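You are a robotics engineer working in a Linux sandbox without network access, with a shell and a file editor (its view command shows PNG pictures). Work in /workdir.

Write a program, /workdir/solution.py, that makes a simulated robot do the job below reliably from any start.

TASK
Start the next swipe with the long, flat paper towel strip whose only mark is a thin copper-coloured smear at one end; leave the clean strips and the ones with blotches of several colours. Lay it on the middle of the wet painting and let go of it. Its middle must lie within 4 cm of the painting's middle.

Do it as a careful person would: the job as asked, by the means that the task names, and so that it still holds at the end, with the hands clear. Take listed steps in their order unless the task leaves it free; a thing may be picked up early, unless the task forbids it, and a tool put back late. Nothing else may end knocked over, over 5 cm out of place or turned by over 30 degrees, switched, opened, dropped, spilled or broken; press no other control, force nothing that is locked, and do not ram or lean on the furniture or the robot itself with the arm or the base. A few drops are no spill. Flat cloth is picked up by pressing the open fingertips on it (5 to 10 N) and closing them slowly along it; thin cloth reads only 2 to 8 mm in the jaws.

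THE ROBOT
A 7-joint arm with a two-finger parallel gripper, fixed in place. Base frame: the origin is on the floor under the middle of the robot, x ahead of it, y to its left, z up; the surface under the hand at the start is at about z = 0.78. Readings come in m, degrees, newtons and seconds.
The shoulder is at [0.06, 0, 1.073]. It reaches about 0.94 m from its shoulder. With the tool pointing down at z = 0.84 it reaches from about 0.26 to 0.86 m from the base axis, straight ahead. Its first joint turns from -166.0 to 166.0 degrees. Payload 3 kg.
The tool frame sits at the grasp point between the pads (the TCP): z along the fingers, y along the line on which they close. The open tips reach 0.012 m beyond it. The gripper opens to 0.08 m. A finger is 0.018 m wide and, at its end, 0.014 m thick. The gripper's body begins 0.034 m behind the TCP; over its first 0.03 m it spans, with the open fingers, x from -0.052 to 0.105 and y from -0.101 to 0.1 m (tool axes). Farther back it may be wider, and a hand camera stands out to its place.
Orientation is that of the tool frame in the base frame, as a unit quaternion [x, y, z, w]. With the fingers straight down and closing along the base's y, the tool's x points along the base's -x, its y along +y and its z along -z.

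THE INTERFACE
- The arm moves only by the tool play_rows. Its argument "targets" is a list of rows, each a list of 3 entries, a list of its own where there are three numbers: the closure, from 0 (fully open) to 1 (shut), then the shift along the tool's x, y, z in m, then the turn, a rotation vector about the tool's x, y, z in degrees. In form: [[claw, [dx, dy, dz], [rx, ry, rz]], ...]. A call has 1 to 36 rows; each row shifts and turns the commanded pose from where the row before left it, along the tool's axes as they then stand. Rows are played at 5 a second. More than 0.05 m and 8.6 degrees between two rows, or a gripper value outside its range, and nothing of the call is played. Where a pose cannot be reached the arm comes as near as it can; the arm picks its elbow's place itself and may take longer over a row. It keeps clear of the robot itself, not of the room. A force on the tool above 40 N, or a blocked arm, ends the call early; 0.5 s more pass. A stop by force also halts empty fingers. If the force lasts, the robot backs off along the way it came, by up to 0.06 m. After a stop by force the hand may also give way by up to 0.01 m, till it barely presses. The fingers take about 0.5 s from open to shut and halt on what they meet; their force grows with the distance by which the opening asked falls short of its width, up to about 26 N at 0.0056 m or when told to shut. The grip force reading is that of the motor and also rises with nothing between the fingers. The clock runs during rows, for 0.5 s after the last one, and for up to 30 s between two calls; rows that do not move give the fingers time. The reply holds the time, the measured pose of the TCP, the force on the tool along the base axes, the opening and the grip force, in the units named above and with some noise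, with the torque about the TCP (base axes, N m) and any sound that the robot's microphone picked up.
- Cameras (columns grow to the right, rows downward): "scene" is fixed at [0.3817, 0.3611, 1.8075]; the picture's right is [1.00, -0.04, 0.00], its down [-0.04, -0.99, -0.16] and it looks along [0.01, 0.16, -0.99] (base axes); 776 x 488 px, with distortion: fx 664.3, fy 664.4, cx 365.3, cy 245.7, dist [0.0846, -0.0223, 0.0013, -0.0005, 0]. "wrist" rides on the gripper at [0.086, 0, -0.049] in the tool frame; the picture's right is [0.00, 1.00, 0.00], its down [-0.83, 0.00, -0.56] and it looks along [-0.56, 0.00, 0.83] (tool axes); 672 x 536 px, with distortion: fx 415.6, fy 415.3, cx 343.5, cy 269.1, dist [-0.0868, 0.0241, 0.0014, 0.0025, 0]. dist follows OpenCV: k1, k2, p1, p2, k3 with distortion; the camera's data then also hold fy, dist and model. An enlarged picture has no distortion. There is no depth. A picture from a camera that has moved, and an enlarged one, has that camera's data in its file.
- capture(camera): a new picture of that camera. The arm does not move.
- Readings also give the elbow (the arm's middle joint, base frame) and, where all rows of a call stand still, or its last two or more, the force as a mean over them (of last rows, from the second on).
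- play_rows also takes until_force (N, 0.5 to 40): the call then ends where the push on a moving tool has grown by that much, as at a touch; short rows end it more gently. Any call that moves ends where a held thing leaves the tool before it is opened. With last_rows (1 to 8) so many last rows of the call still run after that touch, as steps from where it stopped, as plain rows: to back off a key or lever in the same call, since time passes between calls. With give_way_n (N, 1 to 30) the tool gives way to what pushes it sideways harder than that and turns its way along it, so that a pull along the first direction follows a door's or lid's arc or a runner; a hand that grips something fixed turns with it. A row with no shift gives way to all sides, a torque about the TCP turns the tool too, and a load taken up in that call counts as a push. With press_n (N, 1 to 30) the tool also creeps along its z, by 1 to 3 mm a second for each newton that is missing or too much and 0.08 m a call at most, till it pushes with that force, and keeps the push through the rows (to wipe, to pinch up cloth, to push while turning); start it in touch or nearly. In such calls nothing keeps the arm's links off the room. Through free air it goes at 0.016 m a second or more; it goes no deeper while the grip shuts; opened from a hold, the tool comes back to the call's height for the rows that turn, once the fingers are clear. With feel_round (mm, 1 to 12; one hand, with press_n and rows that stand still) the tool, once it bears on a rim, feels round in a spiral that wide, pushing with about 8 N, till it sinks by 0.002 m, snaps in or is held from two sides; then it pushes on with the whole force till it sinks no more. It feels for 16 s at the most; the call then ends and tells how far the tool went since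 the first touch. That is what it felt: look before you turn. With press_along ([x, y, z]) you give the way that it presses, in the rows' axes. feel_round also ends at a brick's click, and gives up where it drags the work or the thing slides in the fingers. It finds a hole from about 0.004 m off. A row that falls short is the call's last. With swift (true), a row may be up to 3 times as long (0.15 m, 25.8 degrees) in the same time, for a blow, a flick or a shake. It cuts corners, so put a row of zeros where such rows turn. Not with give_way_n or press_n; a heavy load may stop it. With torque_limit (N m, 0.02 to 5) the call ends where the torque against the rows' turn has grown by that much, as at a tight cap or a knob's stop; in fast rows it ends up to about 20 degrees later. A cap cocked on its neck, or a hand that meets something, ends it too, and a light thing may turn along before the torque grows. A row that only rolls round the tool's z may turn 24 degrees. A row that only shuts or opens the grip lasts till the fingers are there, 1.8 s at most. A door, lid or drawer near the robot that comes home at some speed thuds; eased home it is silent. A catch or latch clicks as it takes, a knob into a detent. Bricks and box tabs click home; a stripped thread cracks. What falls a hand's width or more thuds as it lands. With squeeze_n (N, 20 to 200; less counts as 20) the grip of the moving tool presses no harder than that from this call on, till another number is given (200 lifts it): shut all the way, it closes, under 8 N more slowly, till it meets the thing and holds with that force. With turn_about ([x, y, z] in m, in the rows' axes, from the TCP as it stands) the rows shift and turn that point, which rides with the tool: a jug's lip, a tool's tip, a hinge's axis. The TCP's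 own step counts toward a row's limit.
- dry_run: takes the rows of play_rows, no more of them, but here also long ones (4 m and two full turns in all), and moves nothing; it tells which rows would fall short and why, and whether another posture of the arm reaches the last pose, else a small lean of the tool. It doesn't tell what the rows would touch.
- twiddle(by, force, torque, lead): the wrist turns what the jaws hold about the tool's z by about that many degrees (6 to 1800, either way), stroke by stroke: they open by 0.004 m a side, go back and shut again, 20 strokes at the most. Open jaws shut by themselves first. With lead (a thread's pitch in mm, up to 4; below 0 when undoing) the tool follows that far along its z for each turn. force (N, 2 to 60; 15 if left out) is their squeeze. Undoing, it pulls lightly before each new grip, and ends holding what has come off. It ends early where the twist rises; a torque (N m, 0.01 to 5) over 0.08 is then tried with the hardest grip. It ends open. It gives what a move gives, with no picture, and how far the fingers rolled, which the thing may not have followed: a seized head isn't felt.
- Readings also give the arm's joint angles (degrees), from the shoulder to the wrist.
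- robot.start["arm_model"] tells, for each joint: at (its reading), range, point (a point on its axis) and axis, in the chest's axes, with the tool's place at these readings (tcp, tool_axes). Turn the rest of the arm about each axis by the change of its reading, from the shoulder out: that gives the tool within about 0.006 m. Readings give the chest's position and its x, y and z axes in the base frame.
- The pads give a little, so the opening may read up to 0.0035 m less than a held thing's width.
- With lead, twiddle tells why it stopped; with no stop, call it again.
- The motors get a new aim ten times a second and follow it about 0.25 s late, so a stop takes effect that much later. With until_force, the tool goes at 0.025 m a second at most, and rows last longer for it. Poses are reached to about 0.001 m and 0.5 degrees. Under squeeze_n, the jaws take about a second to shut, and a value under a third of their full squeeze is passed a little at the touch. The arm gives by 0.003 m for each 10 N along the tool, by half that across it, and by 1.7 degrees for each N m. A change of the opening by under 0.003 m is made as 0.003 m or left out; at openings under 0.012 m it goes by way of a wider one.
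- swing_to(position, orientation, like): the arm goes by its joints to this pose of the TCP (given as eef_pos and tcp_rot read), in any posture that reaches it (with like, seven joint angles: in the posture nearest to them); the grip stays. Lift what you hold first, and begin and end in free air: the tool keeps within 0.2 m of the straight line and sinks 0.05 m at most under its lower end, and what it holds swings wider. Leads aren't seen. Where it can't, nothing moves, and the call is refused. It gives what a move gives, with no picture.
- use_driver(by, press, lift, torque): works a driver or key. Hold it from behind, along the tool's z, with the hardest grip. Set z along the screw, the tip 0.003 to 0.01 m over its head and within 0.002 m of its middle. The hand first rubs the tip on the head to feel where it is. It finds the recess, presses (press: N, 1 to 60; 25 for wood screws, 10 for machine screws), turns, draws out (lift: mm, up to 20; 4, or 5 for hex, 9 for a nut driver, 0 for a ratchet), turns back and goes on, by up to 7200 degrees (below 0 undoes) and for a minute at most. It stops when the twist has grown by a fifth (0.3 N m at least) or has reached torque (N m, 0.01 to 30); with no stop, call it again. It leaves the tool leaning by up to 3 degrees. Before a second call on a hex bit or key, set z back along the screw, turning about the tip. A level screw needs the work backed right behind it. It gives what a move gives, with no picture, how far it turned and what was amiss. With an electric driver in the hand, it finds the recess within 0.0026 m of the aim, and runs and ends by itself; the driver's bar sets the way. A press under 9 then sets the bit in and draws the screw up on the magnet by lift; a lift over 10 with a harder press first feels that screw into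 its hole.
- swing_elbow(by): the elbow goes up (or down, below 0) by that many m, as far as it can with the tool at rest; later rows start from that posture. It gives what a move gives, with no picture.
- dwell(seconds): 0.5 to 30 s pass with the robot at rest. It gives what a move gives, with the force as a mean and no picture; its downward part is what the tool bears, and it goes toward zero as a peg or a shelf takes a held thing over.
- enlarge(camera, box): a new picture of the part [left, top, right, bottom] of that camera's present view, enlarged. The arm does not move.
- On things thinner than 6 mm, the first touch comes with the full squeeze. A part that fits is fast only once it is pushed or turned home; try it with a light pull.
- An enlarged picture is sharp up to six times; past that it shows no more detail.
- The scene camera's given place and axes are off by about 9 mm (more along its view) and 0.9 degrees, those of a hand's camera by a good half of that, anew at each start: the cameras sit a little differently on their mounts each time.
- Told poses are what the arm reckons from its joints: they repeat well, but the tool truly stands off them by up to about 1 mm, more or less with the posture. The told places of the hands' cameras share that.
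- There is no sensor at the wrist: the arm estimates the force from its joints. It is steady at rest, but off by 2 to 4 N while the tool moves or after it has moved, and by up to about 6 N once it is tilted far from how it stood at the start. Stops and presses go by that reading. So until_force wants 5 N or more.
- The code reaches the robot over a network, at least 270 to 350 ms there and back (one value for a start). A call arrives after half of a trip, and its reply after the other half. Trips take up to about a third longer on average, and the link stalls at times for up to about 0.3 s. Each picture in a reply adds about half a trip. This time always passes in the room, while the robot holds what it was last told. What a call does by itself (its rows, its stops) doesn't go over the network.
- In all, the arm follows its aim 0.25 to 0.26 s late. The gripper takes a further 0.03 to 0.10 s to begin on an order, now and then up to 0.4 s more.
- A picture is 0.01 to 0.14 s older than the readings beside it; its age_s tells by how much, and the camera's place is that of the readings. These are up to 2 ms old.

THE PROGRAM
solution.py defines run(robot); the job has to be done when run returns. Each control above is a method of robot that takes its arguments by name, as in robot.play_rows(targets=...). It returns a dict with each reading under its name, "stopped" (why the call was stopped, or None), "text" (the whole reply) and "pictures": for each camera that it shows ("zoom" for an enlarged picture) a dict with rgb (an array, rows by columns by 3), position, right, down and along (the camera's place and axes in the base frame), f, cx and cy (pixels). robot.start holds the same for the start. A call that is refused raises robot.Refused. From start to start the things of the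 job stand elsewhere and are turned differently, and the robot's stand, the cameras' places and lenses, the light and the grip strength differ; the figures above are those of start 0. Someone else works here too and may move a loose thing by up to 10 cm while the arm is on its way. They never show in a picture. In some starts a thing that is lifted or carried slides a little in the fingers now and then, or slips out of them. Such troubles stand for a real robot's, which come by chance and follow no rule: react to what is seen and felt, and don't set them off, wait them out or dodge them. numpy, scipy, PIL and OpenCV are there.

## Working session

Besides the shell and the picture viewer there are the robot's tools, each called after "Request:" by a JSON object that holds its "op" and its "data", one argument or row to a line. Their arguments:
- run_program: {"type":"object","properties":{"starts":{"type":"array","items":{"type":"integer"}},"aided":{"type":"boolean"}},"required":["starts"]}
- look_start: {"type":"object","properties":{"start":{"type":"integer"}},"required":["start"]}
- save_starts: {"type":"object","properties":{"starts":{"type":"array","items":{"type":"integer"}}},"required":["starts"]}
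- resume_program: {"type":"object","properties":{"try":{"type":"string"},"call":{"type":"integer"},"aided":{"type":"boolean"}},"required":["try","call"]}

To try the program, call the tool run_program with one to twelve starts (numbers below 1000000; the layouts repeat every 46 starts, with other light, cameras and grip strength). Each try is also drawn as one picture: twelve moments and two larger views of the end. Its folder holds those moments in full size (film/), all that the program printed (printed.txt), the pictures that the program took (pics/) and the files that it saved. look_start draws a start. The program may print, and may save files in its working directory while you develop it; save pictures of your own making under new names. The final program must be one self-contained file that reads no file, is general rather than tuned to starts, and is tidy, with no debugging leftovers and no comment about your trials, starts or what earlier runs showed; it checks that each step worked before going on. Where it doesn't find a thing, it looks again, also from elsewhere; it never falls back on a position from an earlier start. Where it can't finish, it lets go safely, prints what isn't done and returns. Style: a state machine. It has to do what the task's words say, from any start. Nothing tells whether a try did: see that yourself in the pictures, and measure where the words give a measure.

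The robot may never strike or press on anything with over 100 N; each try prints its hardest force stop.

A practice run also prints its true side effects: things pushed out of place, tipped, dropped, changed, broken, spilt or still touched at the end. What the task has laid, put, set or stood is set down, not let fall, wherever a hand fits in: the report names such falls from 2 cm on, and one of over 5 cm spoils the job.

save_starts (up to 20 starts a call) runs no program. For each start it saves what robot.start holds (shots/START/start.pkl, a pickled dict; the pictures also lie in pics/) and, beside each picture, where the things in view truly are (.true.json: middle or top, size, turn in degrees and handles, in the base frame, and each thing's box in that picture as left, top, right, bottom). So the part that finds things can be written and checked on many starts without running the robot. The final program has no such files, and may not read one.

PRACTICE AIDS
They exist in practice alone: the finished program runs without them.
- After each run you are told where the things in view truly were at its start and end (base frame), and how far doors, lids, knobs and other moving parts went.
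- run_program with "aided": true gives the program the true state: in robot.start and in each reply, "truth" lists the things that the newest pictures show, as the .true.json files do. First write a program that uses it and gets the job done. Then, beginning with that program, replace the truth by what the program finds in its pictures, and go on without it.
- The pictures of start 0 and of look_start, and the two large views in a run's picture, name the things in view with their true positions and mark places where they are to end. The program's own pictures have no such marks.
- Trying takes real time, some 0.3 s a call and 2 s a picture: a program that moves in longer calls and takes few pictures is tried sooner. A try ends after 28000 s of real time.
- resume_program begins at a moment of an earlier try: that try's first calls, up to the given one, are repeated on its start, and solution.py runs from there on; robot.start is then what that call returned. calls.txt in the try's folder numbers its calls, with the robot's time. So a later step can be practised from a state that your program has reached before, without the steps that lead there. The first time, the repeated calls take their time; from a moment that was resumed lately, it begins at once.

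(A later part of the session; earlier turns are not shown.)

Request:
{"op": "run_program", "data": {
  "starts": [55,61,74,122,48,113]
}}

```text
start 55: the program ran to its end; ended at 65 s after 29 calls; force stops 0; side effects: none; picture: runs/021_start55/film.png
truly, at the start (base frame, m): copper-stained paper strip middle [0.202, 0.507, 0.781], its own corners [[0.312, 0.548, 0.782], [0.272, 0.601, 0.782], [0.093, 0.465, 0.78], [0.133, 0.413, 0.787]], 100% lying open; wet painting middle [0.559, 0.622, 0.801], turned -131.0 degrees; torch igniter middle [-0.088, 0.725, 0.908], slid to -0.0 (shut 0.0, open 0.006); torch gas knob middle [-0.106, 0.742, 0.936], turned to 0.0 degrees (shut 0.0, open 90.0); butane torch middle [-0.12, 0.757, 0.853], turned 135.0 degrees; used paper strip middle [0.215, 0.65, 0.783], its own corners [[0.235, 0.571, 0.782], [0.283, 0.605, 0.782], [0.194, 0.728, 0.782], [0.149, 0.697, 0.782]], 100% lying open; used paper strip middle [0.184, 0.72, 0.785], its own corners [[0.158, 0.646, 0.782], [0.224, 0.65, 0.782], [0.195, 0.722, 0.784], [0.137, 0.754, 0.787]], 84% lying open; paper towel strip middle [0.304, 0.304, 0.78], its own corners [[0.372, 0.21, 0.78], [0.41, 0.256, 0.78], [0.236, 0.399, 0.78], [0.198, 0.352, 0.78]], 100% lying open
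truly, at the end (base frame, m): copper-stained paper strip middle [0.558, 0.618, 0.825], its own corners [[0.659, 0.665, 0.822], [0.614, 0.713, 0.821], [0.459, 0.58, 0.821], [0.496, 0.527, 0.821]], 89% lying open; wet painting middle [0.559, 0.622, 0.801], turned -131.0 degrees; paper towel strip middle [0.304, 0.304, 0.78], its own corners [[0.372, 0.21, 0.78], [0.41, 0.256, 0.78], [0.236, 0.399, 0.78], [0.198, 0.352, 0.78]], 100% lying open; dial middle [0.58, -0.071, 0.828], turned to 0.0 degrees (shut 0.0, open 355.0); kitchen timer middle [0.58, -0.071, 0.797], turned 150.0 degrees; paper towel strip middle [0.618, 0.246, 0.785], its own corners [[0.732, 0.268, 0.791], [0.707, 0.321, 0.783], [0.504, 0.224, 0.78], [0.53, 0.17, 0.78]], 100% lying open; paper towel strip middle [0.613, 0.262, 0.781], its own corners [[0.686, 0.33, 0.781], [0.634, 0.36, 0.782], [0.54, 0.195, 0.78], [0.592, 0.165, 0.78]], 100% lying open; old paint brush middle [0.661, 0.221, 0.789], turned 42.0 degrees; paper towel strip middle [0.62, 0.264, 0.783], its own corners [[0.727, 0.308, 0.78], [0.691, 0.356, 0.783], [0.512, 0.219, 0.78], [0.549, 0.171, 0.782]], 100% lying open; ball stylus middle [0.656, 0.186, 0.786], turned 46.0 degrees; paper towel strip middle [0.614, 0.271, 0.78], its own corners [[0.674, 0.339, 0.78], [0.618, 0.361, 0.782], [0.555, 0.204, 0.78], [0.61, 0.181, 0.78]], 100% lying open; paper towel strip middle [0.617, 0.271, 0.782], its own corners [[0.705, 0.347, 0.781], [0.656, 0.381, 0.781], [0.528, 0.196, 0.78], [0.578, 0.162, 0.78]], 100% lying open; paper towel strip middle [0.629, 0.273, 0.782], its own corners [[0.731, 0.329, 0.78], [0.689, 0.373, 0.781], [0.527, 0.217, 0.781], [0.569, 0.173, 0.782]], 100% lying open; paper towel strip middle [0.638, 0.283, 0.781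], its own corners [[0.719, 0.366, 0.78], [0.667, 0.396, 0.782], [0.556, 0.2, 0.781], [0.608, 0.17, 0.781]], 100% lying open; ball stylus middle [0.693, 0.202, 0.785], turned 50.0 degrees
truly, parts that move: torch igniter slides from 0 (shut) to 6 (open) mm: -0 at the start, -0 to -0 on the way, -0 at the end; torch gas knob turns from 0 (shut) to 90 (open) degrees: 0 at the start, 0 to 0 on the way, 0 at the end; dial turns from 0 (shut) to 355 (open) degrees: 0 at the start, 0 to 0 on the way, 0 at the end
The strip's middle lies 0.4 cm from the painting's middle.
Done: the strip lies on the middle of the painting and the hand is clear.

start 61: the program ran to its end; ended at 78 s after 32 calls; force stops 0; side effects: none; picture: runs/021_start61/film.png
truly, at the start (base frame, m): copper-stained paper strip middle [0.202, 0.507, 0.781], its own corners [[0.312, 0.548, 0.782], [0.272, 0.601, 0.782], [0.093, 0.465, 0.78], [0.133, 0.413, 0.787]], 100% lying open; wet painting middle [0.566, 0.661, 0.801], turned -131.0 degrees; paper towel strip middle [0.304, 0.304, 0.78], its own corners [[0.372, 0.21, 0.78], [0.41, 0.256, 0.78], [0.236, 0.399, 0.78], [0.198, 0.352, 0.78]], 100% lying open; drip pad middle [0.486, 0.626, 0.781], its own corners [[0.89, 0.618, 0.781], [0.478, 1.03, 0.781], [0.082, 0.634, 0.781], [0.494, 0.222, 0.781]], 100% lying open; used paper strip middle [0.215, 0.65, 0.783], its own corners [[0.235, 0.571, 0.782], [0.283, 0.605, 0.782], [0.194, 0.728, 0.782], [0.149, 0.697, 0.782]], 100% lying open; paper towel strip middle [0.614, 0.272, 0.78], its own corners [[0.674, 0.339, 0.78], [0.618, 0.361, 0.782], [0.555, 0.204, 0.78], [0.61, 0.181, 0.78]], 100% lying open; paper towel strip middle [0.617, 0.271, 0.782], its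 own corners [[0.705, 0.347, 0.781], [0.656, 0.381, 0.781], [0.528, 0.196, 0.78], [0.578, 0.162, 0.78]], 100% lying open; paper towel strip middle [0.613, 0.262, 0.781], its own corners [[0.686, 0.33, 0.781], [0.634, 0.36, 0.782], [0.54, 0.195, 0.78], [0.592, 0.165, 0.78]], 100% lying open; paper towel strip middle [0.62, 0.264, 0.783], its own corners [[0.727, 0.308, 0.78], [0.691, 0.356, 0.783], [0.512, 0.219, 0.78], [0.549, 0.171, 0.782]], 100% lying open; paper towel strip middle [0.629, 0.273, 0.782], its own corners [[0.731, 0.329, 0.78], [0.689, 0.373, 0.781], [0.527, 0.217, 0.781], [0.569, 0.173, 0.782]], 100% lying open; paper towel strip middle [0.618, 0.246, 0.785], its own corners [[0.732, 0.268, 0.791], [0.707, 0.321, 0.783], [0.504, 0.224, 0.78], [0.53, 0.17, 0.78]], 100% lying open; paper towel strip middle [0.638, 0.283, 0.781], its own corners [[0.719, 0.366, 0.78], [0.667, 0.396, 0.782], [0.556, 0.2, 0.781], [0.608, 0.17, 0.781]], 100% lying open; used paper strip middle [0.184, 0.72, 0.785], its own corners [[0.158, 0.646, 0.782], [0.224, 0.65, 0.782], [0.195, 0.722, 0.784], [0.137, 0.754, 0.787]], 84% lying open; silicone spatula middle [0.739, 0.443, 0.836], turned -98.0 degrees
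truly, at the end (base frame, m): copper-stained paper strip middle [0.564, 0.66, 0.826], its own corners [[0.667, 0.69, 0.821], [0.63, 0.745, 0.821], [0.46, 0.63, 0.821], [0.495, 0.575, 0.821]], 86% lying open; wet painting middle [0.566, 0.661, 0.801], turned -131.0 degrees; paper towel strip middle [0.304, 0.304, 0.78], its own corners [[0.372, 0.21, 0.78], [0.41, 0.256, 0.78], [0.236, 0.399, 0.78], [0.198, 0.352, 0.78]], 100% lying open; dial middle [0.58, -0.071, 0.828], turned to 0.0 degrees (shut 0.0, open 355.0); kitchen timer middle [0.58, -0.071, 0.797], turned 150.0 degrees; paper towel strip middle [0.618, 0.246, 0.785], its own corners [[0.732, 0.268, 0.791], [0.707, 0.321, 0.783], [0.504, 0.224, 0.78], [0.53, 0.17, 0.78]], 100% lying open; paper towel strip middle [0.613, 0.262, 0.781], its own corners [[0.686, 0.33, 0.781], [0.634, 0.36, 0.782], [0.54, 0.195, 0.78], [0.592, 0.165, 0.78]], 100% lying open; paper towel strip middle [0.62, 0.264, 0.783], its own corners [[0.727, 0.308, 0.78], [0.691, 0.356, 0.783], [0.512, 0.219, 0.78], [0.549, 0.171, 0.782]], 100% lying open; old paint brush middle [0.661, 0.221, 0.789], turned 42.0 degrees; paper towel strip middle [0.614, 0.272, 0.78], its own corners [[0.674, 0.339, 0.78], [0.618, 0.361, 0.782], [0.555, 0.204, 0.78], [0.61, 0.181, 0.78]], 100% lying open; paper towel strip middle [0.617, 0.271, 0.782], its own corners [[0.705, 0.347, 0.781], [0.656, 0.381, 0.781], [0.528, 0.196, 0.78], [0.578, 0.162, 0.78]], 100% lying open; ball stylus middle [0.656, 0.186, 0.786], turned 46.0 degrees; paper towel strip middle [0.629, 0.273, 0.782], its own corners [[0.731, 0.329, 0.78], [0.689, 0.373, 0.781], [0.527, 0.217, 0.781], [0.569, 0.173, 0.782]], 100% lying open; paper towel strip middle [0.638, 0.283, 0.781],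 its own corners [[0.719, 0.366, 0.78], [0.667, 0.396, 0.782], [0.556, 0.2, 0.781], [0.608, 0.17, 0.781]], 100% lying open; ball stylus middle [0.693, 0.202, 0.785], turned 50.0 degrees
truly, parts that move: dial turns from 0 (shut) to 355 (open) degrees: 0 at the start, 0 to 0 on the way, 0 at the end; torch igniter slides from 0 (shut) to 6 (open) mm: -0 at the start, -0 to -0 on the way, -0 at the end; torch gas knob turns from 0 (shut) to 90 (open) degrees: 0 at the start, 0 to 0 on the way, 0 at the end
MODE ('blind',)
The strip's middle lies 0.3 cm from the painting's middle.
Done: the strip lies on the middle of the painting and the hand is clear.

start 74: the program ran to its end; ended at 70 s after 32 calls; force stops 0; side effects: none; picture: runs/021_start74/film.png
truly, at the start (base frame, m): copper-stained paper strip middle [0.308, 0.471, 0.781], its own corners [[0.418, 0.513, 0.782], [0.378, 0.565, 0.782], [0.199, 0.429, 0.78], [0.239, 0.378, 0.787]], 100% lying open; wet painting middle [0.676, 0.652, 0.801], turned -150.0 degrees; torch gas knob middle [0.0, 0.707, 0.936], turned to 0.0 degrees (shut 0.0, open 90.0); butane torch middle [-0.014, 0.721, 0.853], turned 135.0 degrees; used paper strip middle [0.321, 0.615, 0.783], its own corners [[0.341, 0.536, 0.782], [0.389, 0.569, 0.782], [0.3, 0.693, 0.782], [0.255, 0.661, 0.782]], 100% lying open; used paper strip middle [0.29, 0.685, 0.785], its own corners [[0.264, 0.611, 0.782], [0.33, 0.615, 0.782], [0.301, 0.687, 0.784], [0.243, 0.718, 0.787]], 84% lying open; lid middle [0.0, 0.849, 0.858], turned 145.0 degrees; silicone oil bottle middle [0.0, 0.849, 0.821], turned 145.0 degrees; wooden stirring stick middle [0.191, 0.856, 0.781], turned -139.0 degrees; silicone spatula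 middle [0.278, 0.849, 0.834], turned 175.0 degrees; wooden stirring stick middle [0.163, 0.873, 0.781], turned -134.0 degrees; wooden stirring stick middle [0.134, 0.89, 0.781], turned -129.0 degrees; paint cup middle [0.319, 0.845, 0.802], turned 135.0 degrees; paper towel strip middle [0.41, 0.269, 0.78], its own corners [[0.478, 0.174, 0.78], [0.516, 0.221, 0.78], [0.342, 0.363, 0.78], [0.304, 0.317, 0.78]], 100% lying open
truly, at the end (base frame, m): copper-stained paper strip middle [0.668, 0.64, 0.825], its own corners [[0.772, 0.663, 0.822], [0.738, 0.72, 0.821], [0.565, 0.62, 0.821], [0.595, 0.562, 0.821]], 86% lying open; wet painting middle [0.676, 0.652, 0.801], turned -150.0 degrees; paper towel strip middle [0.41, 0.269, 0.78], its own corners [[0.478, 0.174, 0.78], [0.516, 0.221, 0.78], [0.342, 0.363, 0.78], [0.304, 0.317, 0.78]], 100% lying open; dial middle [0.686, -0.106, 0.828], turned to 0.0 degrees (shut 0.0, open 355.0); kitchen timer middle [0.686, -0.106, 0.797], turned 150.0 degrees
truly, parts that move: torch gas knob turns from 0 (shut) to 90 (open) degrees: 0 at the start, 0 to 0 on the way, 0 at the end; dial turns from 0 (shut) to 355 (open) degrees: 0 at the start, 0 to 0 on the way, 0 at the end
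The strip's middle lies 1.1 cm from the painting's middle.
Done: the strip lies on the middle of the painting and the hand is clear.

start 122: the program ran to its end; ended at 72 s after 34 calls; force stops 0; side effects: none; picture: runs/021_start122/film.png
truly, at the start (base frame, m): copper-stained paper strip middle [0.451, 0.216, 0.781], its own corners [[0.558, 0.167, 0.782], [0.567, 0.233, 0.782], [0.344, 0.264, 0.78], [0.335, 0.198, 0.78]], 100% lying open; wet painting middle [0.895, 0.026, 0.801], turned -179.0 degrees; paper towel strip middle [0.38, 0.0, 0.78], its own corners [[0.361, -0.115, 0.78], [0.421, -0.109, 0.78], [0.399, 0.115, 0.78], [0.339, 0.109, 0.78]], 100% lying open; used paper strip middle [0.562, 0.308, 0.783], its own corners [[0.52, 0.238, 0.782], [0.577, 0.228, 0.782], [0.601, 0.378, 0.782], [0.548, 0.387, 0.782]], 100% lying open; drip pad middle [0.736, 0.099, 0.781], its own corners [[1.016, -0.192, 0.781], [1.016, 0.39, 0.781], [0.456, 0.39, 0.781], [0.456, -0.192, 0.781]], 100% lying open; used paper strip middle [0.589, 0.379, 0.785], its own corners [[0.518, 0.346, 0.782], [0.568, 0.302, 0.782], [0.599, 0.373, 0.784], [0.58, 0.436, 0.787]], 84% lying open; paper towel strip middle [0.576, -0.242, 0.78], its own corners [[0.666, -0.236, 0.78], [0.643, -0.181, 0.782], [0.486, -0.248, 0.78], [0.51, -0.303, 0.78]], 100% lying open; paper towel strip middle [0.578, -0.244, 0.782], its own corners [[0.694, -0.253, 0.781], [0.683, -0.194, 0.781], [0.462, -0.235, 0.78], [0.473, -0.294, 0.78]], 100% lying open; paper towel strip middle [0.569, -0.248, 0.781], its own corners [[0.668, -0.251, 0.781], [0.652, -0.193, 0.782], [0.469, -0.244, 0.78], [0.485, -0.302, 0.78]], 100% lying open; paper towel strip middle [0.575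, -0.252, 0.783], its own corners [[0.682, -0.296, 0.78], [0.69, -0.237, 0.783], [0.467, -0.207, 0.78], [0.459, -0.267, 0.782]], 100% lying open; paper towel strip middle [0.588, -0.252, 0.782], its own corners [[0.7, -0.284, 0.78], [0.701, -0.224, 0.781], [0.476, -0.219, 0.781], [0.475, -0.279, 0.782]], 100% lying open; paper towel strip middle [0.561, -0.263, 0.785], its own corners [[0.657, -0.328, 0.791], [0.677, -0.272, 0.783], [0.465, -0.198, 0.78], [0.445, -0.255, 0.78]], 100% lying open; paper towel strip middle [0.601, -0.251, 0.781], its own corners [[0.717, -0.25, 0.78], [0.701, -0.192, 0.782], [0.485, -0.252, 0.781], [0.501, -0.31, 0.781]], 100% lying open; old paint brush middle [0.573, -0.311, 0.789], turned -3.0 degrees
truly, at the end (base frame, m): copper-stained paper strip middle [0.898, 0.031, 0.825], its own corners [[1.007, 0.002, 0.821], [1.001, 0.068, 0.821], [0.796, 0.066, 0.822], [0.793, 0.0, 0.824]], 90% lying open; wet painting middle [0.895, 0.026, 0.801], turned -179.0 degrees; paper towel strip middle [0.38, 0.0, 0.78], its own corners [[0.361, -0.115, 0.78], [0.421, -0.109, 0.78], [0.399, 0.115, 0.78], [0.339, 0.109, 0.78]], 100% lying open; dial middle [0.31, -0.46, 0.828], turned to 0.0 degrees (shut 0.0, open 355.0); paper towel strip middle [0.561, -0.263, 0.785], its own corners [[0.657, -0.328, 0.791], [0.677, -0.272, 0.783], [0.465, -0.198, 0.78], [0.445, -0.255, 0.78]], 100% lying open; paper towel strip middle [0.569, -0.248, 0.781], its own corners [[0.668, -0.251, 0.781], [0.652, -0.193, 0.782], [0.469, -0.244, 0.78], [0.485, -0.302, 0.78]], 100% lying open; kitchen timer middle [0.31, -0.46, 0.797], turned 105.0 degrees; paper towel strip middle [0.575, -0.252, 0.783], its own corners [[0.682, -0.296, 0.78], [0.69, -0.237,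 0.783], [0.467, -0.207, 0.78], [0.459, -0.267, 0.782]], 100% lying open; old paint brush middle [0.573, -0.311, 0.789], turned -3.0 degrees; paper towel strip middle [0.578, -0.244, 0.782], its own corners [[0.694, -0.253, 0.781], [0.683, -0.194, 0.781], [0.462, -0.235, 0.78], [0.473, -0.294, 0.78]], 100% lying open; paper towel strip middle [0.576, -0.242, 0.78], its own corners [[0.666, -0.236, 0.78], [0.643, -0.181, 0.782], [0.486, -0.248, 0.78], [0.51, -0.303, 0.78]], 100% lying open; ball stylus middle [0.545, -0.332, 0.786], turned 1.0 degrees; paper towel strip middle [0.588, -0.252, 0.782], its own corners [[0.7, -0.284, 0.78], [0.701, -0.224, 0.781], [0.476, -0.219, 0.781], [0.475, -0.279, 0.782]], 100% lying open; paper towel strip middle [0.601, -0.251, 0.781], its own corners [[0.717, -0.25, 0.78], [0.701, -0.192, 0.782], [0.485, -0.252, 0.781], [0.501, -0.31, 0.781]], 100% lying open; ball stylus middle [0.583, -0.346, 0.785], turned 5.0 degrees; ball stylus middle [0.591, -0.354, 0.783], turned 4.0 degrees
truly, parts that move: dial turns from 0 (shut) to 355 (open) degrees: 0 at the start, 0 to 0 on the way, 0 at the end; torch igniter slides from 0 (shut) to 6 (open) mm: -0 at the start, -0 to -0 on the way, -0 at the end; torch gas knob turns from 0 (shut) to 90 (open) degrees: 0 at the start, 0 to 0 on the way, 0 at the end
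The strip's middle lies 0.7 cm from the painting's middle.
Done: the strip lies on the middle of the painting and the hand is clear.

start 48: the program ran to its end; ended at 67 s after 30 calls; force stops 0; side effects: none; picture: runs/021_start48/film.png
truly, at the start (base frame, m): copper-stained paper strip middle [0.542, -0.096, 0.781], its own corners [[0.584, -0.206, 0.782], [0.636, -0.166, 0.782], [0.5, 0.013, 0.78], [0.449, -0.027, 0.787]], 100% lying open; wet painting middle [0.789, -0.496, 0.801], turned 133.0 degrees; paper towel strip middle [0.281, -0.512, 0.785], its own corners [[0.303, -0.626, 0.791], [0.357, -0.601, 0.783], [0.259, -0.398, 0.78], [0.205, -0.424, 0.78]], 100% lying open; old paint brush middle [0.256, -0.555, 0.789], turned -48.0 degrees; paper towel strip middle [0.298, -0.507, 0.781], its own corners [[0.365, -0.58, 0.781], [0.395, -0.528, 0.782], [0.23, -0.434, 0.78], [0.2, -0.486, 0.78]], 100% lying open; ball stylus middle [0.221, -0.55, 0.786], turned -44.0 degrees; paper towel strip middle [0.299, -0.514, 0.783], its own corners [[0.343, -0.621, 0.78], [0.391, -0.585, 0.783], [0.254, -0.406, 0.78], [0.207, -0.443, 0.782]], 100% lying open; paper towel strip middle [0.307, -0.511, 0.782], its own corners [[0.382, -0.599, 0.781], [0.416, -0.55, 0.781], [0.231, -0.422, 0.78], [0.197, -0.472, 0.78]], 100% lying open; paper towel strip middle [0.307, -0.508, 0.78], its own corners [[0.374, -0.568, 0.78], [0.397, -0.512, 0.782], [0.239, -0.449, 0.78], [0.217, -0.504, 0.78]], 100% lying open; paper towel strip middle [0.308, -0.523, 0.782], its own corners [[0.365, -0.625, 0.78], [0.408, -0.583, 0.781], [0.252, -0.421, 0.781], [0.209, -0.463, 0.782]], 100% lying open; paper towel strip middle [0.318, -0.532, 0.781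], its own corners [[0.401, -0.613, 0.78], [0.431, -0.561, 0.782], [0.235, -0.45, 0.781], [0.206, -0.502, 0.781]], 100% lying open; ball stylus middle [0.238, -0.587, 0.785], turned -40.0 degrees; dial middle [-0.035, -0.474, 0.828], turned to 0.0 degrees (shut 0.0, open 355.0); ball stylus middle [0.238, -0.598, 0.783], turned -41.0 degrees; kitchen timer middle [-0.035, -0.474, 0.797], turned 60.0 degrees; paper towel strip middle [0.339, -0.198, 0.78], its own corners [[0.245, -0.266, 0.78], [0.291, -0.304, 0.78], [0.434, -0.13, 0.78], [0.387, -0.092, 0.78]], 100% lying open
truly, at the end (base frame, m): copper-stained paper strip middle [0.783, -0.49, 0.825], its own corners [[0.853, -0.578, 0.821], [0.887, -0.521, 0.821], [0.726, -0.4, 0.827], [0.681, -0.448, 0.823]], 93% lying open; wet painting middle [0.789, -0.496, 0.801], turned 133.0 degrees; dial middle [-0.035, -0.474, 0.828], turned to 0.0 degrees (shut 0.0, open 355.0); kitchen timer middle [-0.035, -0.474, 0.797], turned 60.0 degrees; paper towel strip middle [0.281, -0.512, 0.785], its own corners [[0.303, -0.626, 0.791], [0.357, -0.601, 0.783], [0.259, -0.398, 0.78], [0.205, -0.424, 0.78]], 100% lying open; paper towel strip middle [0.339, -0.198, 0.78], its own corners [[0.245, -0.266, 0.78], [0.291, -0.304, 0.78], [0.434, -0.13, 0.78], [0.387, -0.092, 0.78]], 100% lying open; ball stylus middle [0.221, -0.55, 0.786], turned -44.0 degrees; old paint brush middle [0.256, -0.555, 0.789], turned -48.0 degrees; paper towel strip middle [0.298, -0.507, 0.781], its own corners [[0.365, -0.58, 0.781], [0.395, -0.528, 0.782], [0.23, -0.434, 0.78], [0.2, -0.486, 0.78]], 100% lying open; paper towel strip middle [0.299, -0.514, 0.783], its own corners [[0.343, -0.621, 0.78], [0.391, -0.585, 0.783], [0.254,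 -0.406, 0.78], [0.207, -0.443, 0.782]], 100% lying open; paper towel strip middle [0.307, -0.511, 0.782], its own corners [[0.382, -0.599, 0.781], [0.416, -0.55, 0.781], [0.231, -0.422, 0.78], [0.197, -0.472, 0.78]], 100% lying open; paper towel strip middle [0.307, -0.508, 0.78], its own corners [[0.374, -0.568, 0.78], [0.397, -0.512, 0.782], [0.239, -0.449, 0.78], [0.217, -0.504, 0.78]], 100% lying open; paper towel strip middle [0.308, -0.523, 0.782], its own corners [[0.365, -0.625, 0.78], [0.408, -0.583, 0.781], [0.252, -0.421, 0.781], [0.209, -0.463, 0.782]], 100% lying open; ball stylus middle [0.238, -0.587, 0.785], turned -40.0 degrees; paper towel strip middle [0.318, -0.532, 0.781], its own corners [[0.401, -0.613, 0.78], [0.431, -0.561, 0.782], [0.235, -0.45, 0.781], [0.206, -0.502, 0.781]], 100% lying open; water spray bottle middle [-0.071, -0.636, 0.892], turned -15.0 degrees
truly, parts that move: dial turns from 0 (shut) to 355 (open) degrees: 0 at the start, 0 to 0 on the way, 0 at the end; torch igniter slides from 0 (shut) to 6 (open) mm: -0 at the start, -0 to -0 on the way, -0 at the end; torch gas knob turns from 0 (shut) to 90 (open) degrees: 0 at the start, 0 to 0 on the way, 0 at the end
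The strip's middle lies 0.7 cm from the painting's middle.
Done: the strip lies on the middle of the painting and the hand is clear.

start 113: the program ran to its end; ended at 77 s after 30 calls; force stops 0; side effects: none; picture: runs/021_start113/film.png
truly, at the start (base frame, m): copper-stained paper strip middle [0.451, 0.115, 0.781], its own corners [[0.558, 0.067, 0.782], [0.567, 0.133, 0.782], [0.344, 0.163, 0.78], [0.336, 0.098, 0.787]], 100% lying open; wet painting middle [0.897, -0.03, 0.801], turned -15.0 degrees; paper towel strip middle [0.38, -0.1, 0.78], its own corners [[0.361, -0.215, 0.78], [0.421, -0.209, 0.78], [0.399, 0.015, 0.78], [0.339, 0.009, 0.78]], 100% lying open; paper towel strip middle [0.569, -0.348, 0.781], its own corners [[0.668, -0.351, 0.781], [0.652, -0.294, 0.782], [0.469, -0.344, 0.78], [0.485, -0.402, 0.78]], 100% lying open; paper towel strip middle [0.576, -0.342, 0.78], its own corners [[0.666, -0.337, 0.78], [0.643, -0.282, 0.782], [0.486, -0.348, 0.78], [0.51, -0.403, 0.78]], 100% lying open; paper towel strip middle [0.561, -0.363, 0.785], its own corners [[0.657, -0.428, 0.791], [0.677, -0.373, 0.783], [0.465, -0.298, 0.78], [0.445, -0.355, 0.78]], 100% lying open; paper towel strip middle [0.578, -0.344, 0.782], its own corners [[0.694, -0.353, 0.781], [0.683, -0.294, 0.781], [0.462, -0.335, 0.78], [0.473, -0.394, 0.78]], 100% lying open; paper towel strip middle [0.575, -0.352, 0.783], its own corners [[0.682, -0.396, 0.78], [0.69, -0.337, 0.783], [0.467, -0.308, 0.78], [0.459, -0.367, 0.782]], 100% lying open; paper towel strip middle [0.588, -0.352, 0.782], its own corners [[0.7, -0.384, 0.78], [0.701, -0.324, 0.781], [0.476, -0.32, 0.781], [0.475, -0.38, 0.782]], 100% lying open; paper towel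 strip middle [0.601, -0.351, 0.781], its own corners [[0.717, -0.35, 0.78], [0.701, -0.292, 0.782], [0.485, -0.352, 0.781], [0.501, -0.41, 0.781]], 100% lying open; old paint brush middle [0.573, -0.411, 0.789], turned -3.0 degrees; ball stylus middle [0.545, -0.433, 0.786], turned 1.0 degrees
truly, at the end (base frame, m): copper-stained paper strip middle [0.898, -0.022, 0.825], its own corners [[0.989, -0.08, 0.822], [1.004, -0.016, 0.821], [0.825, 0.045, 0.822], [0.793, -0.013, 0.821]], 83% lying open; wet painting middle [0.897, -0.03, 0.801], turned -15.0 degrees; paper towel strip middle [0.38, -0.1, 0.78], its own corners [[0.361, -0.215, 0.78], [0.421, -0.209, 0.78], [0.399, 0.015, 0.78], [0.339, 0.009, 0.78]], 100% lying open; dial middle [0.31, -0.56, 0.828], turned to 0.0 degrees (shut 0.0, open 355.0); paper towel strip middle [0.561, -0.363, 0.785], its own corners [[0.657, -0.428, 0.791], [0.677, -0.373, 0.783], [0.465, -0.298, 0.78], [0.445, -0.355, 0.78]], 100% lying open; paper towel strip middle [0.569, -0.348, 0.781], its own corners [[0.668, -0.351, 0.781], [0.652, -0.294, 0.782], [0.469, -0.344, 0.78], [0.485, -0.402, 0.78]], 100% lying open; paper towel strip middle [0.575, -0.352, 0.783], its own corners [[0.682, -0.396, 0.78], [0.69, -0.337, 0.783], [0.467, -0.308, 0.78], [0.459, -0.367, 0.782]], 100% lying open; paper towel strip middle [0.576, -0.342, 0.78], its own corners [[0.666, -0.337, 0.78], [0.643, -0.282, 0.782], [0.486, -0.348, 0.78], [0.51, -0.403, 0.78]], 100% lying open; paper towel strip middle [0.578, -0.344, 0.782], its own corners [[0.694, -0.353, 0.781], [0.683, -0.294, 0.781], [0.462, -0.335, 0.78], [0.473, -0.394, 0.78]], 100% lying open; old paint brush middle [0.573, -0.411, 0.789], turned -3.0 degrees; paper towel strip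 middle [0.588, -0.352, 0.782], its own corners [[0.7, -0.384, 0.78], [0.701, -0.324, 0.781], [0.476, -0.32, 0.781], [0.475, -0.38, 0.782]], 100% lying open; kitchen timer middle [0.31, -0.56, 0.797], turned 105.0 degrees; ball stylus middle [0.545, -0.433, 0.786], turned 1.0 degrees; paper towel strip middle [0.601, -0.351, 0.781], its own corners [[0.717, -0.35, 0.78], [0.701, -0.292, 0.782], [0.485, -0.352, 0.781], [0.501, -0.41, 0.781]], 100% lying open
truly, parts that move: dial turns from 0 (shut) to 355 (open) degrees: 0 at the start, 0 to 0 on the way, 0 at the end; torch igniter slides from 0 (shut) to 6 (open) mm: -0 at the start, -0 to -0 on the way, -0 at the end; torch gas knob turns from 0 (shut) to 90 (open) degrees: 0 at the start, 0 to 0 on the way, 0 at the end
The strip's middle lies 0.9 cm from the painting's middle.
Done: the strip lies on the middle of the painting and the hand is clear.
```

```bash
cd /workdir && wc -l dev/main.py && sed -n 1,360p dev/main.py
```

```text
1016 dev/main.py
"""Lays the paper towel strip with the copper smear at its end on the middle of the wet painting.

The scene camera finds the painting and tells the strips apart. Two looks with the wrist camera
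calibrate both cameras and give the canvas's height. The strip is pinched across its width near
its middle, which raises a ridge that keeps it spread out, and is set down with the hand leaning
outward for reach. A last picture measures where it lies.
"""
from collections import Counter, namedtuple
from enum import Enum, auto

import cv2
import numpy as np
from scipy import ndimage
from scipy.optimize import least_squares
from scipy.spatial.transform import Rotation

# Lengths are in metres, angles in degrees, forces in newtons.
TABLE_Z = 0.78
CANVAS_SIZE = (0.406, 0.305)
CANVAS_HEIGHT = 0.04            # first guess; it is measured
STRIP_SIZE = (0.225, 0.065)
SMEAR_GAP = 0.025               # a smear this near to an end belongs to the strip
MAX_SHIFT = 0.1                 # by which someone may move a thing
FLAT_SCORE = 0.6                # a single, uncreased strip fits its box at least this well
TOLERANCE = 0.04

SHOULDER = np.array([0.06, 0.0])
UPRIGHT_REACH = 0.79            # from the shoulder, with the fingers straight down
LEANING_REACH = 0.89            # with the hand leaning outward
FULL_OPENING = 0.08
TIP_LENGTH = 0.0135             # from the TCP to a surface that the tips touch through paper
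BODY_CORNER = (0.105, 0.034)    # of the gripper's body: beside the TCP and behind it
FINGER_ROW = 0.7                # the fingers show below this share of the wrist picture
TRAVEL_Z = 1.07

PINCH_OPENING = 0.043           # both tips bear on the flat strip
RIDGE_OPENING = 0.064           # the tips straddle a creased strip
PINCH_FORCE = 7.0
PINCH_LEAD = 0.017              # the strip's middle lies this far ahead of the fingers
MAX_LEAD = 0.08
HELD_OPENING = 0.0007
RELEASE_GAP = 0.011             # keeps the hand out of the wet paint as it lets go
PAINT_GAP = 0.003               # the same as it grips

# A grip: the tips' gap to the surface (0 presses on it) and how far ahead the strip's middle lies.
# A creased strip is taken by its ridge where possible, as pressing may catch the cloth under it.
FLAT_GRIP = (0.0, PINCH_LEAD)
CREASED_GRIPS = ((0.004, PINCH_LEAD), (0.0025, 0.03), (0.0, 0.06))

# Geometry

Box = namedtuple("Box", "centre yaw score")
Pose = namedtuple("Pose", "place z yaw tilt", defaults=[0.0])
Grip = namedtuple("Grip", "pose lead pressing")
Tie = namedtuple("Tie", "scene wrist scene_pixels wrist_pixels on_canvas")


def heading(yaw):
    return np.array([np.cos(np.radians(yaw)), np.sin(np.radians(yaw))])


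def bearing(vector):
    return np.degrees(np.arctan2(vector[1], vector[0]))


def wrap(angle, period=360.0):
    return (angle + period / 2) % period - period / 2


def distance(a, b):
    return float(np.linalg.norm(a - b))


def at_height(places, z):
    places = np.asarray(places, float)
    return np.concatenate([places, np.full(places.shape[:-1] + (1,), z)], -1)


def inside(places, box, size, margin=0.0):
    offset = places - box.centre
    return ((np.abs(offset @ heading(box.yaw)) < size[0] / 2 + margin)
            & (np.abs(offset @ heading(box.yaw + 90)) < size[1] / 2 + margin))


def outward(box):
    """The same box with its yaw pointing away from the robot."""
    away = bearing(box.centre - SHOULDER)
    return box._replace(yaw=away + wrap(box.yaw - away, 180))


def circle(centre, radius):
    return centre + radius * heading(np.arange(0, 360, 15)).T


# Pictures

class Picture:
    """A picture with its camera; `fix` is a shift and a turn of the camera in its own axes."""

    def __init__(self, data, fix):
        self.data = data
        self.rgb = data["rgb"]
        axes = np.column_stack([data["right"], data["down"], data["along"]])
        self.position = np.asarray(data["position"]) + axes @ fix[:3]
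        self.axes = axes @ Rotation.from_rotvec(fix[3:]).as_matrix()
        self.focal = np.array([data["f"], data.get("fy", data["f"])])
        self.middle = np.array([data["cx"], data["cy"]])
        self.dist = np.asarray(data.get("dist", np.zeros(5)), float)
        self.size = np.array(self.rgb.shape[1::-1])

    def project(self, points):
        local = (points - self.position) @ self.axes
        depth = np.maximum(local[..., 2], 1e-3)
        x, y = local[..., 0] / depth, local[..., 1] / depth
        k1, k2, p1, p2, k3 = self.dist
        r2 = x * x + y * y
        radial = 1 + r2 * (k1 + r2 * (k2 + r2 * k3))
        bent = np.stack([x * radial + 2 * p1 * x * y + p2 * (r2 + 2 * x * x),
                         y * radial + p1 * (r2 + 2 * y * y) + 2 * p2 * x * y], -1)
        in_field = r2 < np.sum((0.65 * self.size / self.focal) ** 2)
        return np.where(in_field[..., None], bent, np.stack([x, y], -1)) * self.focal + self.middle

    def on_plane(self, pixels, z):
        bent = ((np.asarray(pixels, float) - self.middle) / self.focal).reshape(-1, 1, 2)
        rays = at_height(cv2.undistortPoints(bent, np.eye(3), self.dist)[:, 0], 1.0) @ self.axes.T
        return self.position[:2] + rays[:, :2] * ((z - self.position[2]) / rays[:, 2])[:, None]


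class TopView:
    """A picture's log colours, redrawn to scale on a level plane; columns run along `yaw`."""

    def __init__(self, picture, z, centre, yaw, span, step):
        self.centre, self.yaw, self.step = centre, yaw, step
        self.half = int(np.ceil(span / 2 / step))
        cells = np.arange(2 * self.half + 1)
        self.places = self.place(np.stack(np.meshgrid(cells, cells), -1))
        pixels = picture.project(at_height(self.places, z))
        limit = picture.size * [1, picture.data.get("clear_rows", 1)] - 2
        self.seen = np.all((pixels > 1) & (pixels < limit), -1)
        spread = step * picture.focal[0] / distance(at_height(centre, z), picture.position)
        smooth = cv2.GaussianBlur(picture.rgb.astype(np.float32), (0, 0), max(0.4 * spread, 0.3))
        self.log = np.log(8 + cv2.remap(smooth, pixels.astype(np.float32), None, cv2.INTER_LINEAR,
                                        borderMode=cv2.BORDER_REPLICATE))

    def place(self, cells):
        offset = (np.asarray(cells, float) - self.half) * self.step
        return (self.centre + offset[..., :1] * heading(self.yaw)
                + offset[..., 1:] * heading(self.yaw - 90))

    def tint(self):
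        """The log colours relative to the white of this view."""
        pale = self.log[self.seen & (np.ptp(self.log, axis=2) < 0.45)]
        if len(pale) < 100:
            return self.log - np.log(255)
        low, high = np.percentile(pale[:, 0], [88, 98])
        return self.log - np.median(pale[(pale[:, 0] >= low) & (pale[:, 0] <= high)], axis=0)

    def pale(self):
        """The cells in broad patches that have the colour of paper, lit or shaded."""
        tint = self.tint()
        return ndimage.binary_opening((np.ptp(tint, axis=2) < 0.22) & (tint[..., 0] > -0.9),
                                      iterations=round(0.004 / self.step))


# Fitting boxes to top views

def shifted(image, cols, rows):
    """Each cell gets the value that lies so many columns and rows farther on."""
    return cv2.warpAffine(image, np.float32([[1, 0, -cols], [0, 1, -rows]]), image.shape[::-1])


def box_mean(image, cols, rows):
    odd = [2 * int(n / 2) + 1 for n in (cols, rows)]
    return cv2.blur(image.astype(np.float32), odd, borderType=cv2.BORDER_CONSTANT)


def best_boxes(view, layers, turns, scorer, count=1):
    """Scores the layers of a top view at each turn and gives the best places, the best first."""
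    shape = view.seen.shape
    best, best_turn = np.full(shape, -9.0, np.float32), np.zeros(shape)
    for turn in turns:
        matrix = cv2.getRotationMatrix2D((view.half, view.half), -float(turn), 1.0)
        turned = [cv2.warpAffine(layer.astype(np.float32), matrix, shape) for layer in layers]
        score = cv2.warpAffine(scorer(*turned).astype(np.float32), matrix, shape, borderValue=-9.0,
                               flags=cv2.INTER_LINEAR | cv2.WARP_INVERSE_MAP)
        best_turn[score > best] = turn
        best = np.maximum(best, score)
    boxes = []
    for _ in range(count):
        row, col = np.unravel_index(best.argmax(), shape)
        boxes.append(Box(view.places[row, col], view.yaw + best_turn[row, col], best[row, col]))
        best[inside(view.places, boxes[-1], STRIP_SIZE, 0.01)] = -9.0
    return boxes


# The painting

def paint_patches(picture, z):
    """The middles of the largest patches of strong, mixed colours."""
    view = TopView(picture, z, picture.on_plane(picture.size / 2, z)[0], 0.0, 1.8, 0.004)
    tint = view.tint()
    vivid = view.seen & (np.ptp(tint, axis=2) > 0.45) & (tint.max(2) > -1.2)
    labels, count = ndimage.label(ndimage.binary_closing(vivid, iterations=3))
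    index = np.arange(1, count + 1)
    shares = [ndimage.sum(vivid & (tint.argmax(2) == c), labels, index) for c in range(3)]
    amount = np.cbrt(np.prod(shares, axis=0)) * view.step ** 2
    return [view.places[labels == index[i]].mean(0)
            for i in np.argsort(-amount)[:2] if amount[i] > 0.001]


def fit_canvas(view, turns):
    """The canvas-sized box that holds paint and has the clearest outline."""
    length, width = np.array(CANVAS_SIZE) / view.step

    def scorer(grey, seen, paint):
        outline = 0.0
        for dx, dy in ((1, 0), (-1, 0), (0, 1), (0, -1)):
            drop = shifted(grey, -dx, -dy) - shifted(grey, dx, dy)
            ripple = np.abs(shifted(grey, dy, dx) - shifted(grey, -dy, -dx))
            edge = np.tanh(np.maximum(np.abs(drop) - ripple, 0) / 0.08)
            edge *= np.where(drop > 0, 1.0, 0.6) * (1 - shifted(paint, 2 * dx, 2 * dy))
            side = box_mean(np.where(seen > 0.99, edge, 0.25), abs(dy) * length, abs(dx) * width)
            tries = [shifted(side, dx * (length / 2 + slack), dy * (width / 2 + slack))
                     - 0.01 * slack ** 2 for slack in range(-2, 3)]
            outline += np.max(tries, axis=0) * (width if dx else length) / (2 * (length + width))
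        return outline * np.minimum(box_mean(paint, length, width) / 0.12, 1)

    vivid = view.seen & (np.ptp(view.tint(), axis=2) > 0.45)
    layers = [view.log.mean(2), ndimage.binary_erosion(view.seen, iterations=2), vivid]
    return best_boxes(view, layers, turns, scorer)[0]


def find_painting(picture, z):
    for centre in paint_patches(picture, z):
        box = fit_canvas(TopView(picture, z, centre, 0.0, 0.76, 0.003), np.arange(-90, 90, 1.5))
        if box.score > 0.45:
            view = TopView(picture, z, box.centre, box.yaw, 0.48, 0.002)
            return fit_canvas(view, np.arange(-2, 2.1, 0.5))
    return None


# The strips

def fit_strips(view, turns, count):
    """Strip-sized boxes that are plain white and stand out at both sides, wherever they can."""
    length, width = np.array(STRIP_SIZE) / view.step
    gap = max(0.003 / view.step, 1.5)

    def scorer(red, seen, flawed):
        def edge(dx, dy):
            drop = shifted(red, -gap * dx, -gap * dy) - shifted(red, gap * dx, gap * dy)
            steep = shifted(red, -dx, -dy) - shifted(red, dx, dy)
            shown = shifted(seen, -gap * dx, -gap * dy) * shifted(seen, gap * dx, gap * dy) > 0.99
            strength = np.clip(drop / 0.12, -0.3, 1.0) + 0.1 * np.tanh(steep / 0.2)
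            return shifted(strength * shown, dx * length / 2, dy * width / 2)

        sides = np.minimum(edge(0, 1), edge(0, -1))
        score = length * box_mean(sides, length, 1)
        for dx in (-1, 1):
            corners = shifted(box_mean(sides, width / 2, 1), dx * (length - width / 2) / 2, 0)
            score += width * np.minimum(box_mean(edge(dx, 0), 1, width), corners)
        return score / (length + width) - 2 * box_mean(flawed, length - 4 * gap, width - 4 * gap)

    tint = view.tint()
    smooth = cv2.GaussianBlur(view.log[..., 0], (0, 0), 0.7)
    rough = cv2.morphologyEx(smooth, cv2.MORPH_GRADIENT, np.ones((3, 3))) > 0.1
    flaws = view.seen & (rough | (tint[..., 0] < -0.55) | (np.ptp(tint, axis=2) > 0.18))
    boxes = best_boxes(view, [smooth, view.seen, flaws], turns, scorer, count)
    return [outward(box) for box in boxes if box.score > 0.36]


def follow_strip(picture, last, others):
    """A strip in a new picture, even if someone has shifted it; `others` are not taken for it."""
    view = TopView(picture, TABLE_Z, last.centre, last.yaw, 0.6, 0.002)
    strips = [strip for strip in fit_strips(view, np.arange(-90, 90, 2), 3)
              if distance(strip.centre, last.centre) < MAX_SHIFT + 0.03
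              and not any(distance(strip.centre, other.centre) < 0.06
                          and abs(wrap(strip.yaw - other.yaw, 180)) < 15 for other in others)]
    if not strips:
        return None
    rough = max(strips, key=lambda strip: strip.score - 3 * distance(strip.centre, last.centre))
    view = TopView(picture, TABLE_Z, rough.centre, rough.yaw, 0.28, 0.001)
    fine = fit_strips(view, np.arange(-3, 3.1, 0.5), 1)
    return fine[0] if fine and distance(fine[0].centre, rough.centre) < 0.01 else rough


def strip_ends(strip):
    """Places along both short edges."""
    return np.array([strip.centre + along * STRIP_SIZE[0] * heading(strip.yaw)
                     + across * STRIP_SIZE[1] * heading(strip.yaw + 90)
                     for along in (-0.5, 0.5) for across in np.linspace(-0.5, 0.5, 7)])


def smear_distance(picture, strip, painting):
    """How far the nearest thin copper smear is from an end of a strip that has no other mark."""
    view = TopView(picture, TABLE_Z, strip.centre, strip.yaw, 0.46, 0.0007)
    bare = view.seen
    if painting:
        pixels = picture.project(at_height(painting.centre, TABLE_Z + CANVAS_HEIGHT))
        cover = painting._replace(centre=picture.on_plane(pixels, TABLE_Z)[0])
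        bare = bare & ~inside(view.places, cover, CANVAS_SIZE, 0.005)
    face = bare & inside(view.places, strip, STRIP_SIZE, -0.012)
    if not face.any():
        return np.inf
    tint = cv2.GaussianBlur(view.log - np.median(view.log[face], axis=0), (0, 0), 1.0)
    ground = cv2.medianBlur(np.uint8(np.clip(100 * tint + 200, 0, 255)), 31) / 100 - 2
    red, green, blue = np.moveaxis(tint - ground, 2, 0)
    copper = (bare & (red - blue > 0.1) & (red > -0.5)
              & (red - green > 0.35 * (red - blue)) & (red - green < 0.85 * (red - blue)))
    blotches = face & (np.ptp(tint, axis=2) > 0.35) & ~copper
    if blotches.sum() * view.step ** 2 > 2e-5:
        return np.inf
    white = (np.ptp(tint, axis=2) < 0.18) & (tint[..., 0] > -0.3)
    labels, _ = ndimage.label(ndimage.binary_closing(copper, iterations=2))
    nearest = np.inf
    for label in np.nonzero(np.bincount(labels.ravel())[1:] * view.step ** 2 > 3e-5)[0] + 1:
        mark = labels == label
        width, length = sorted(cv2.minAreaRect(np.float32(view.places[mark]))[1])
        if not max(0.015, 2.3 * width) < length < 0.07:
            continue
        rim = ndimage.maximum_filter(mark, 17) & ~ndimage.maximum_filter(mark, 7)
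        if white[rim].mean() > 0.8:
            gaps = np.linalg.norm(strip_ends(strip) - view.places[mark].mean(0), axis=1)
            nearest = min(nearest, gaps.min())
    return nearest


def colour_change(before, after, steady):
    """How much brighter and how much warmer each cell has become, the exposure aside."""
    change = cv2.GaussianBlur(after.log - before.log, (0, 0), 0.002 / after.step)
    if steady.any():
        change -= np.median(change[steady], axis=0)
    return change.mean(2), change[..., 0] - change[..., 2]


def underlay_lifted(before, after, strip):
    """Whether the blue-edged drip pad has come up with the strip: its edge shows in new places."""
    views = [TopView(p, TABLE_Z, strip.centre, strip.yaw, 0.4, 0.001) for p in (before, after)]
    beside = views[0].seen & views[1].seen & ~inside(views[0].places, strip, STRIP_SIZE, 0.012)
    _, warmer = colour_change(*views, beside)
    bluer = ndimage.binary_opening(beside & (warmer < -0.1), iterations=2)
    return bluer.sum() * views[0].step ** 2 > 3e-4


def paper_evidence(reference, picture, painting, canvas_z):
    """A top view and, for each cell, how much speaks for the strip lying there now (-1 to 1)."""
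    old = reference.painting
    turn = wrap(painting.yaw - old.yaw, 180)
    centre = (reference.strip.centre + painting.centre) / 2
    offset = centre - painting.centre
    old_centre = old.centre + np.linalg.norm(offset) * heading(bearing(offset) - turn)
    grid = (1.0, 0.002)

    before, after = (TopView(p, TABLE_Z, centre, 0.0, *grid) for p in (reference.picture, picture))
    seen = before.seen & after.seen
    brighter, warmer = colour_change(before, after, seen)
    stayed = (brighter > -0.1) & (warmer > -0.014)
    came = (brighter > 0.07) | ((warmer > 0.014) & (brighter > -0.1))
    paper = np.where(inside(after.places, reference.strip, STRIP_SIZE), stayed, came) & after.pale()
    on_table = np.where(paper, 1.0, -0.6) * (seen & ~inside(after.places, old, CANVAS_SIZE))
```

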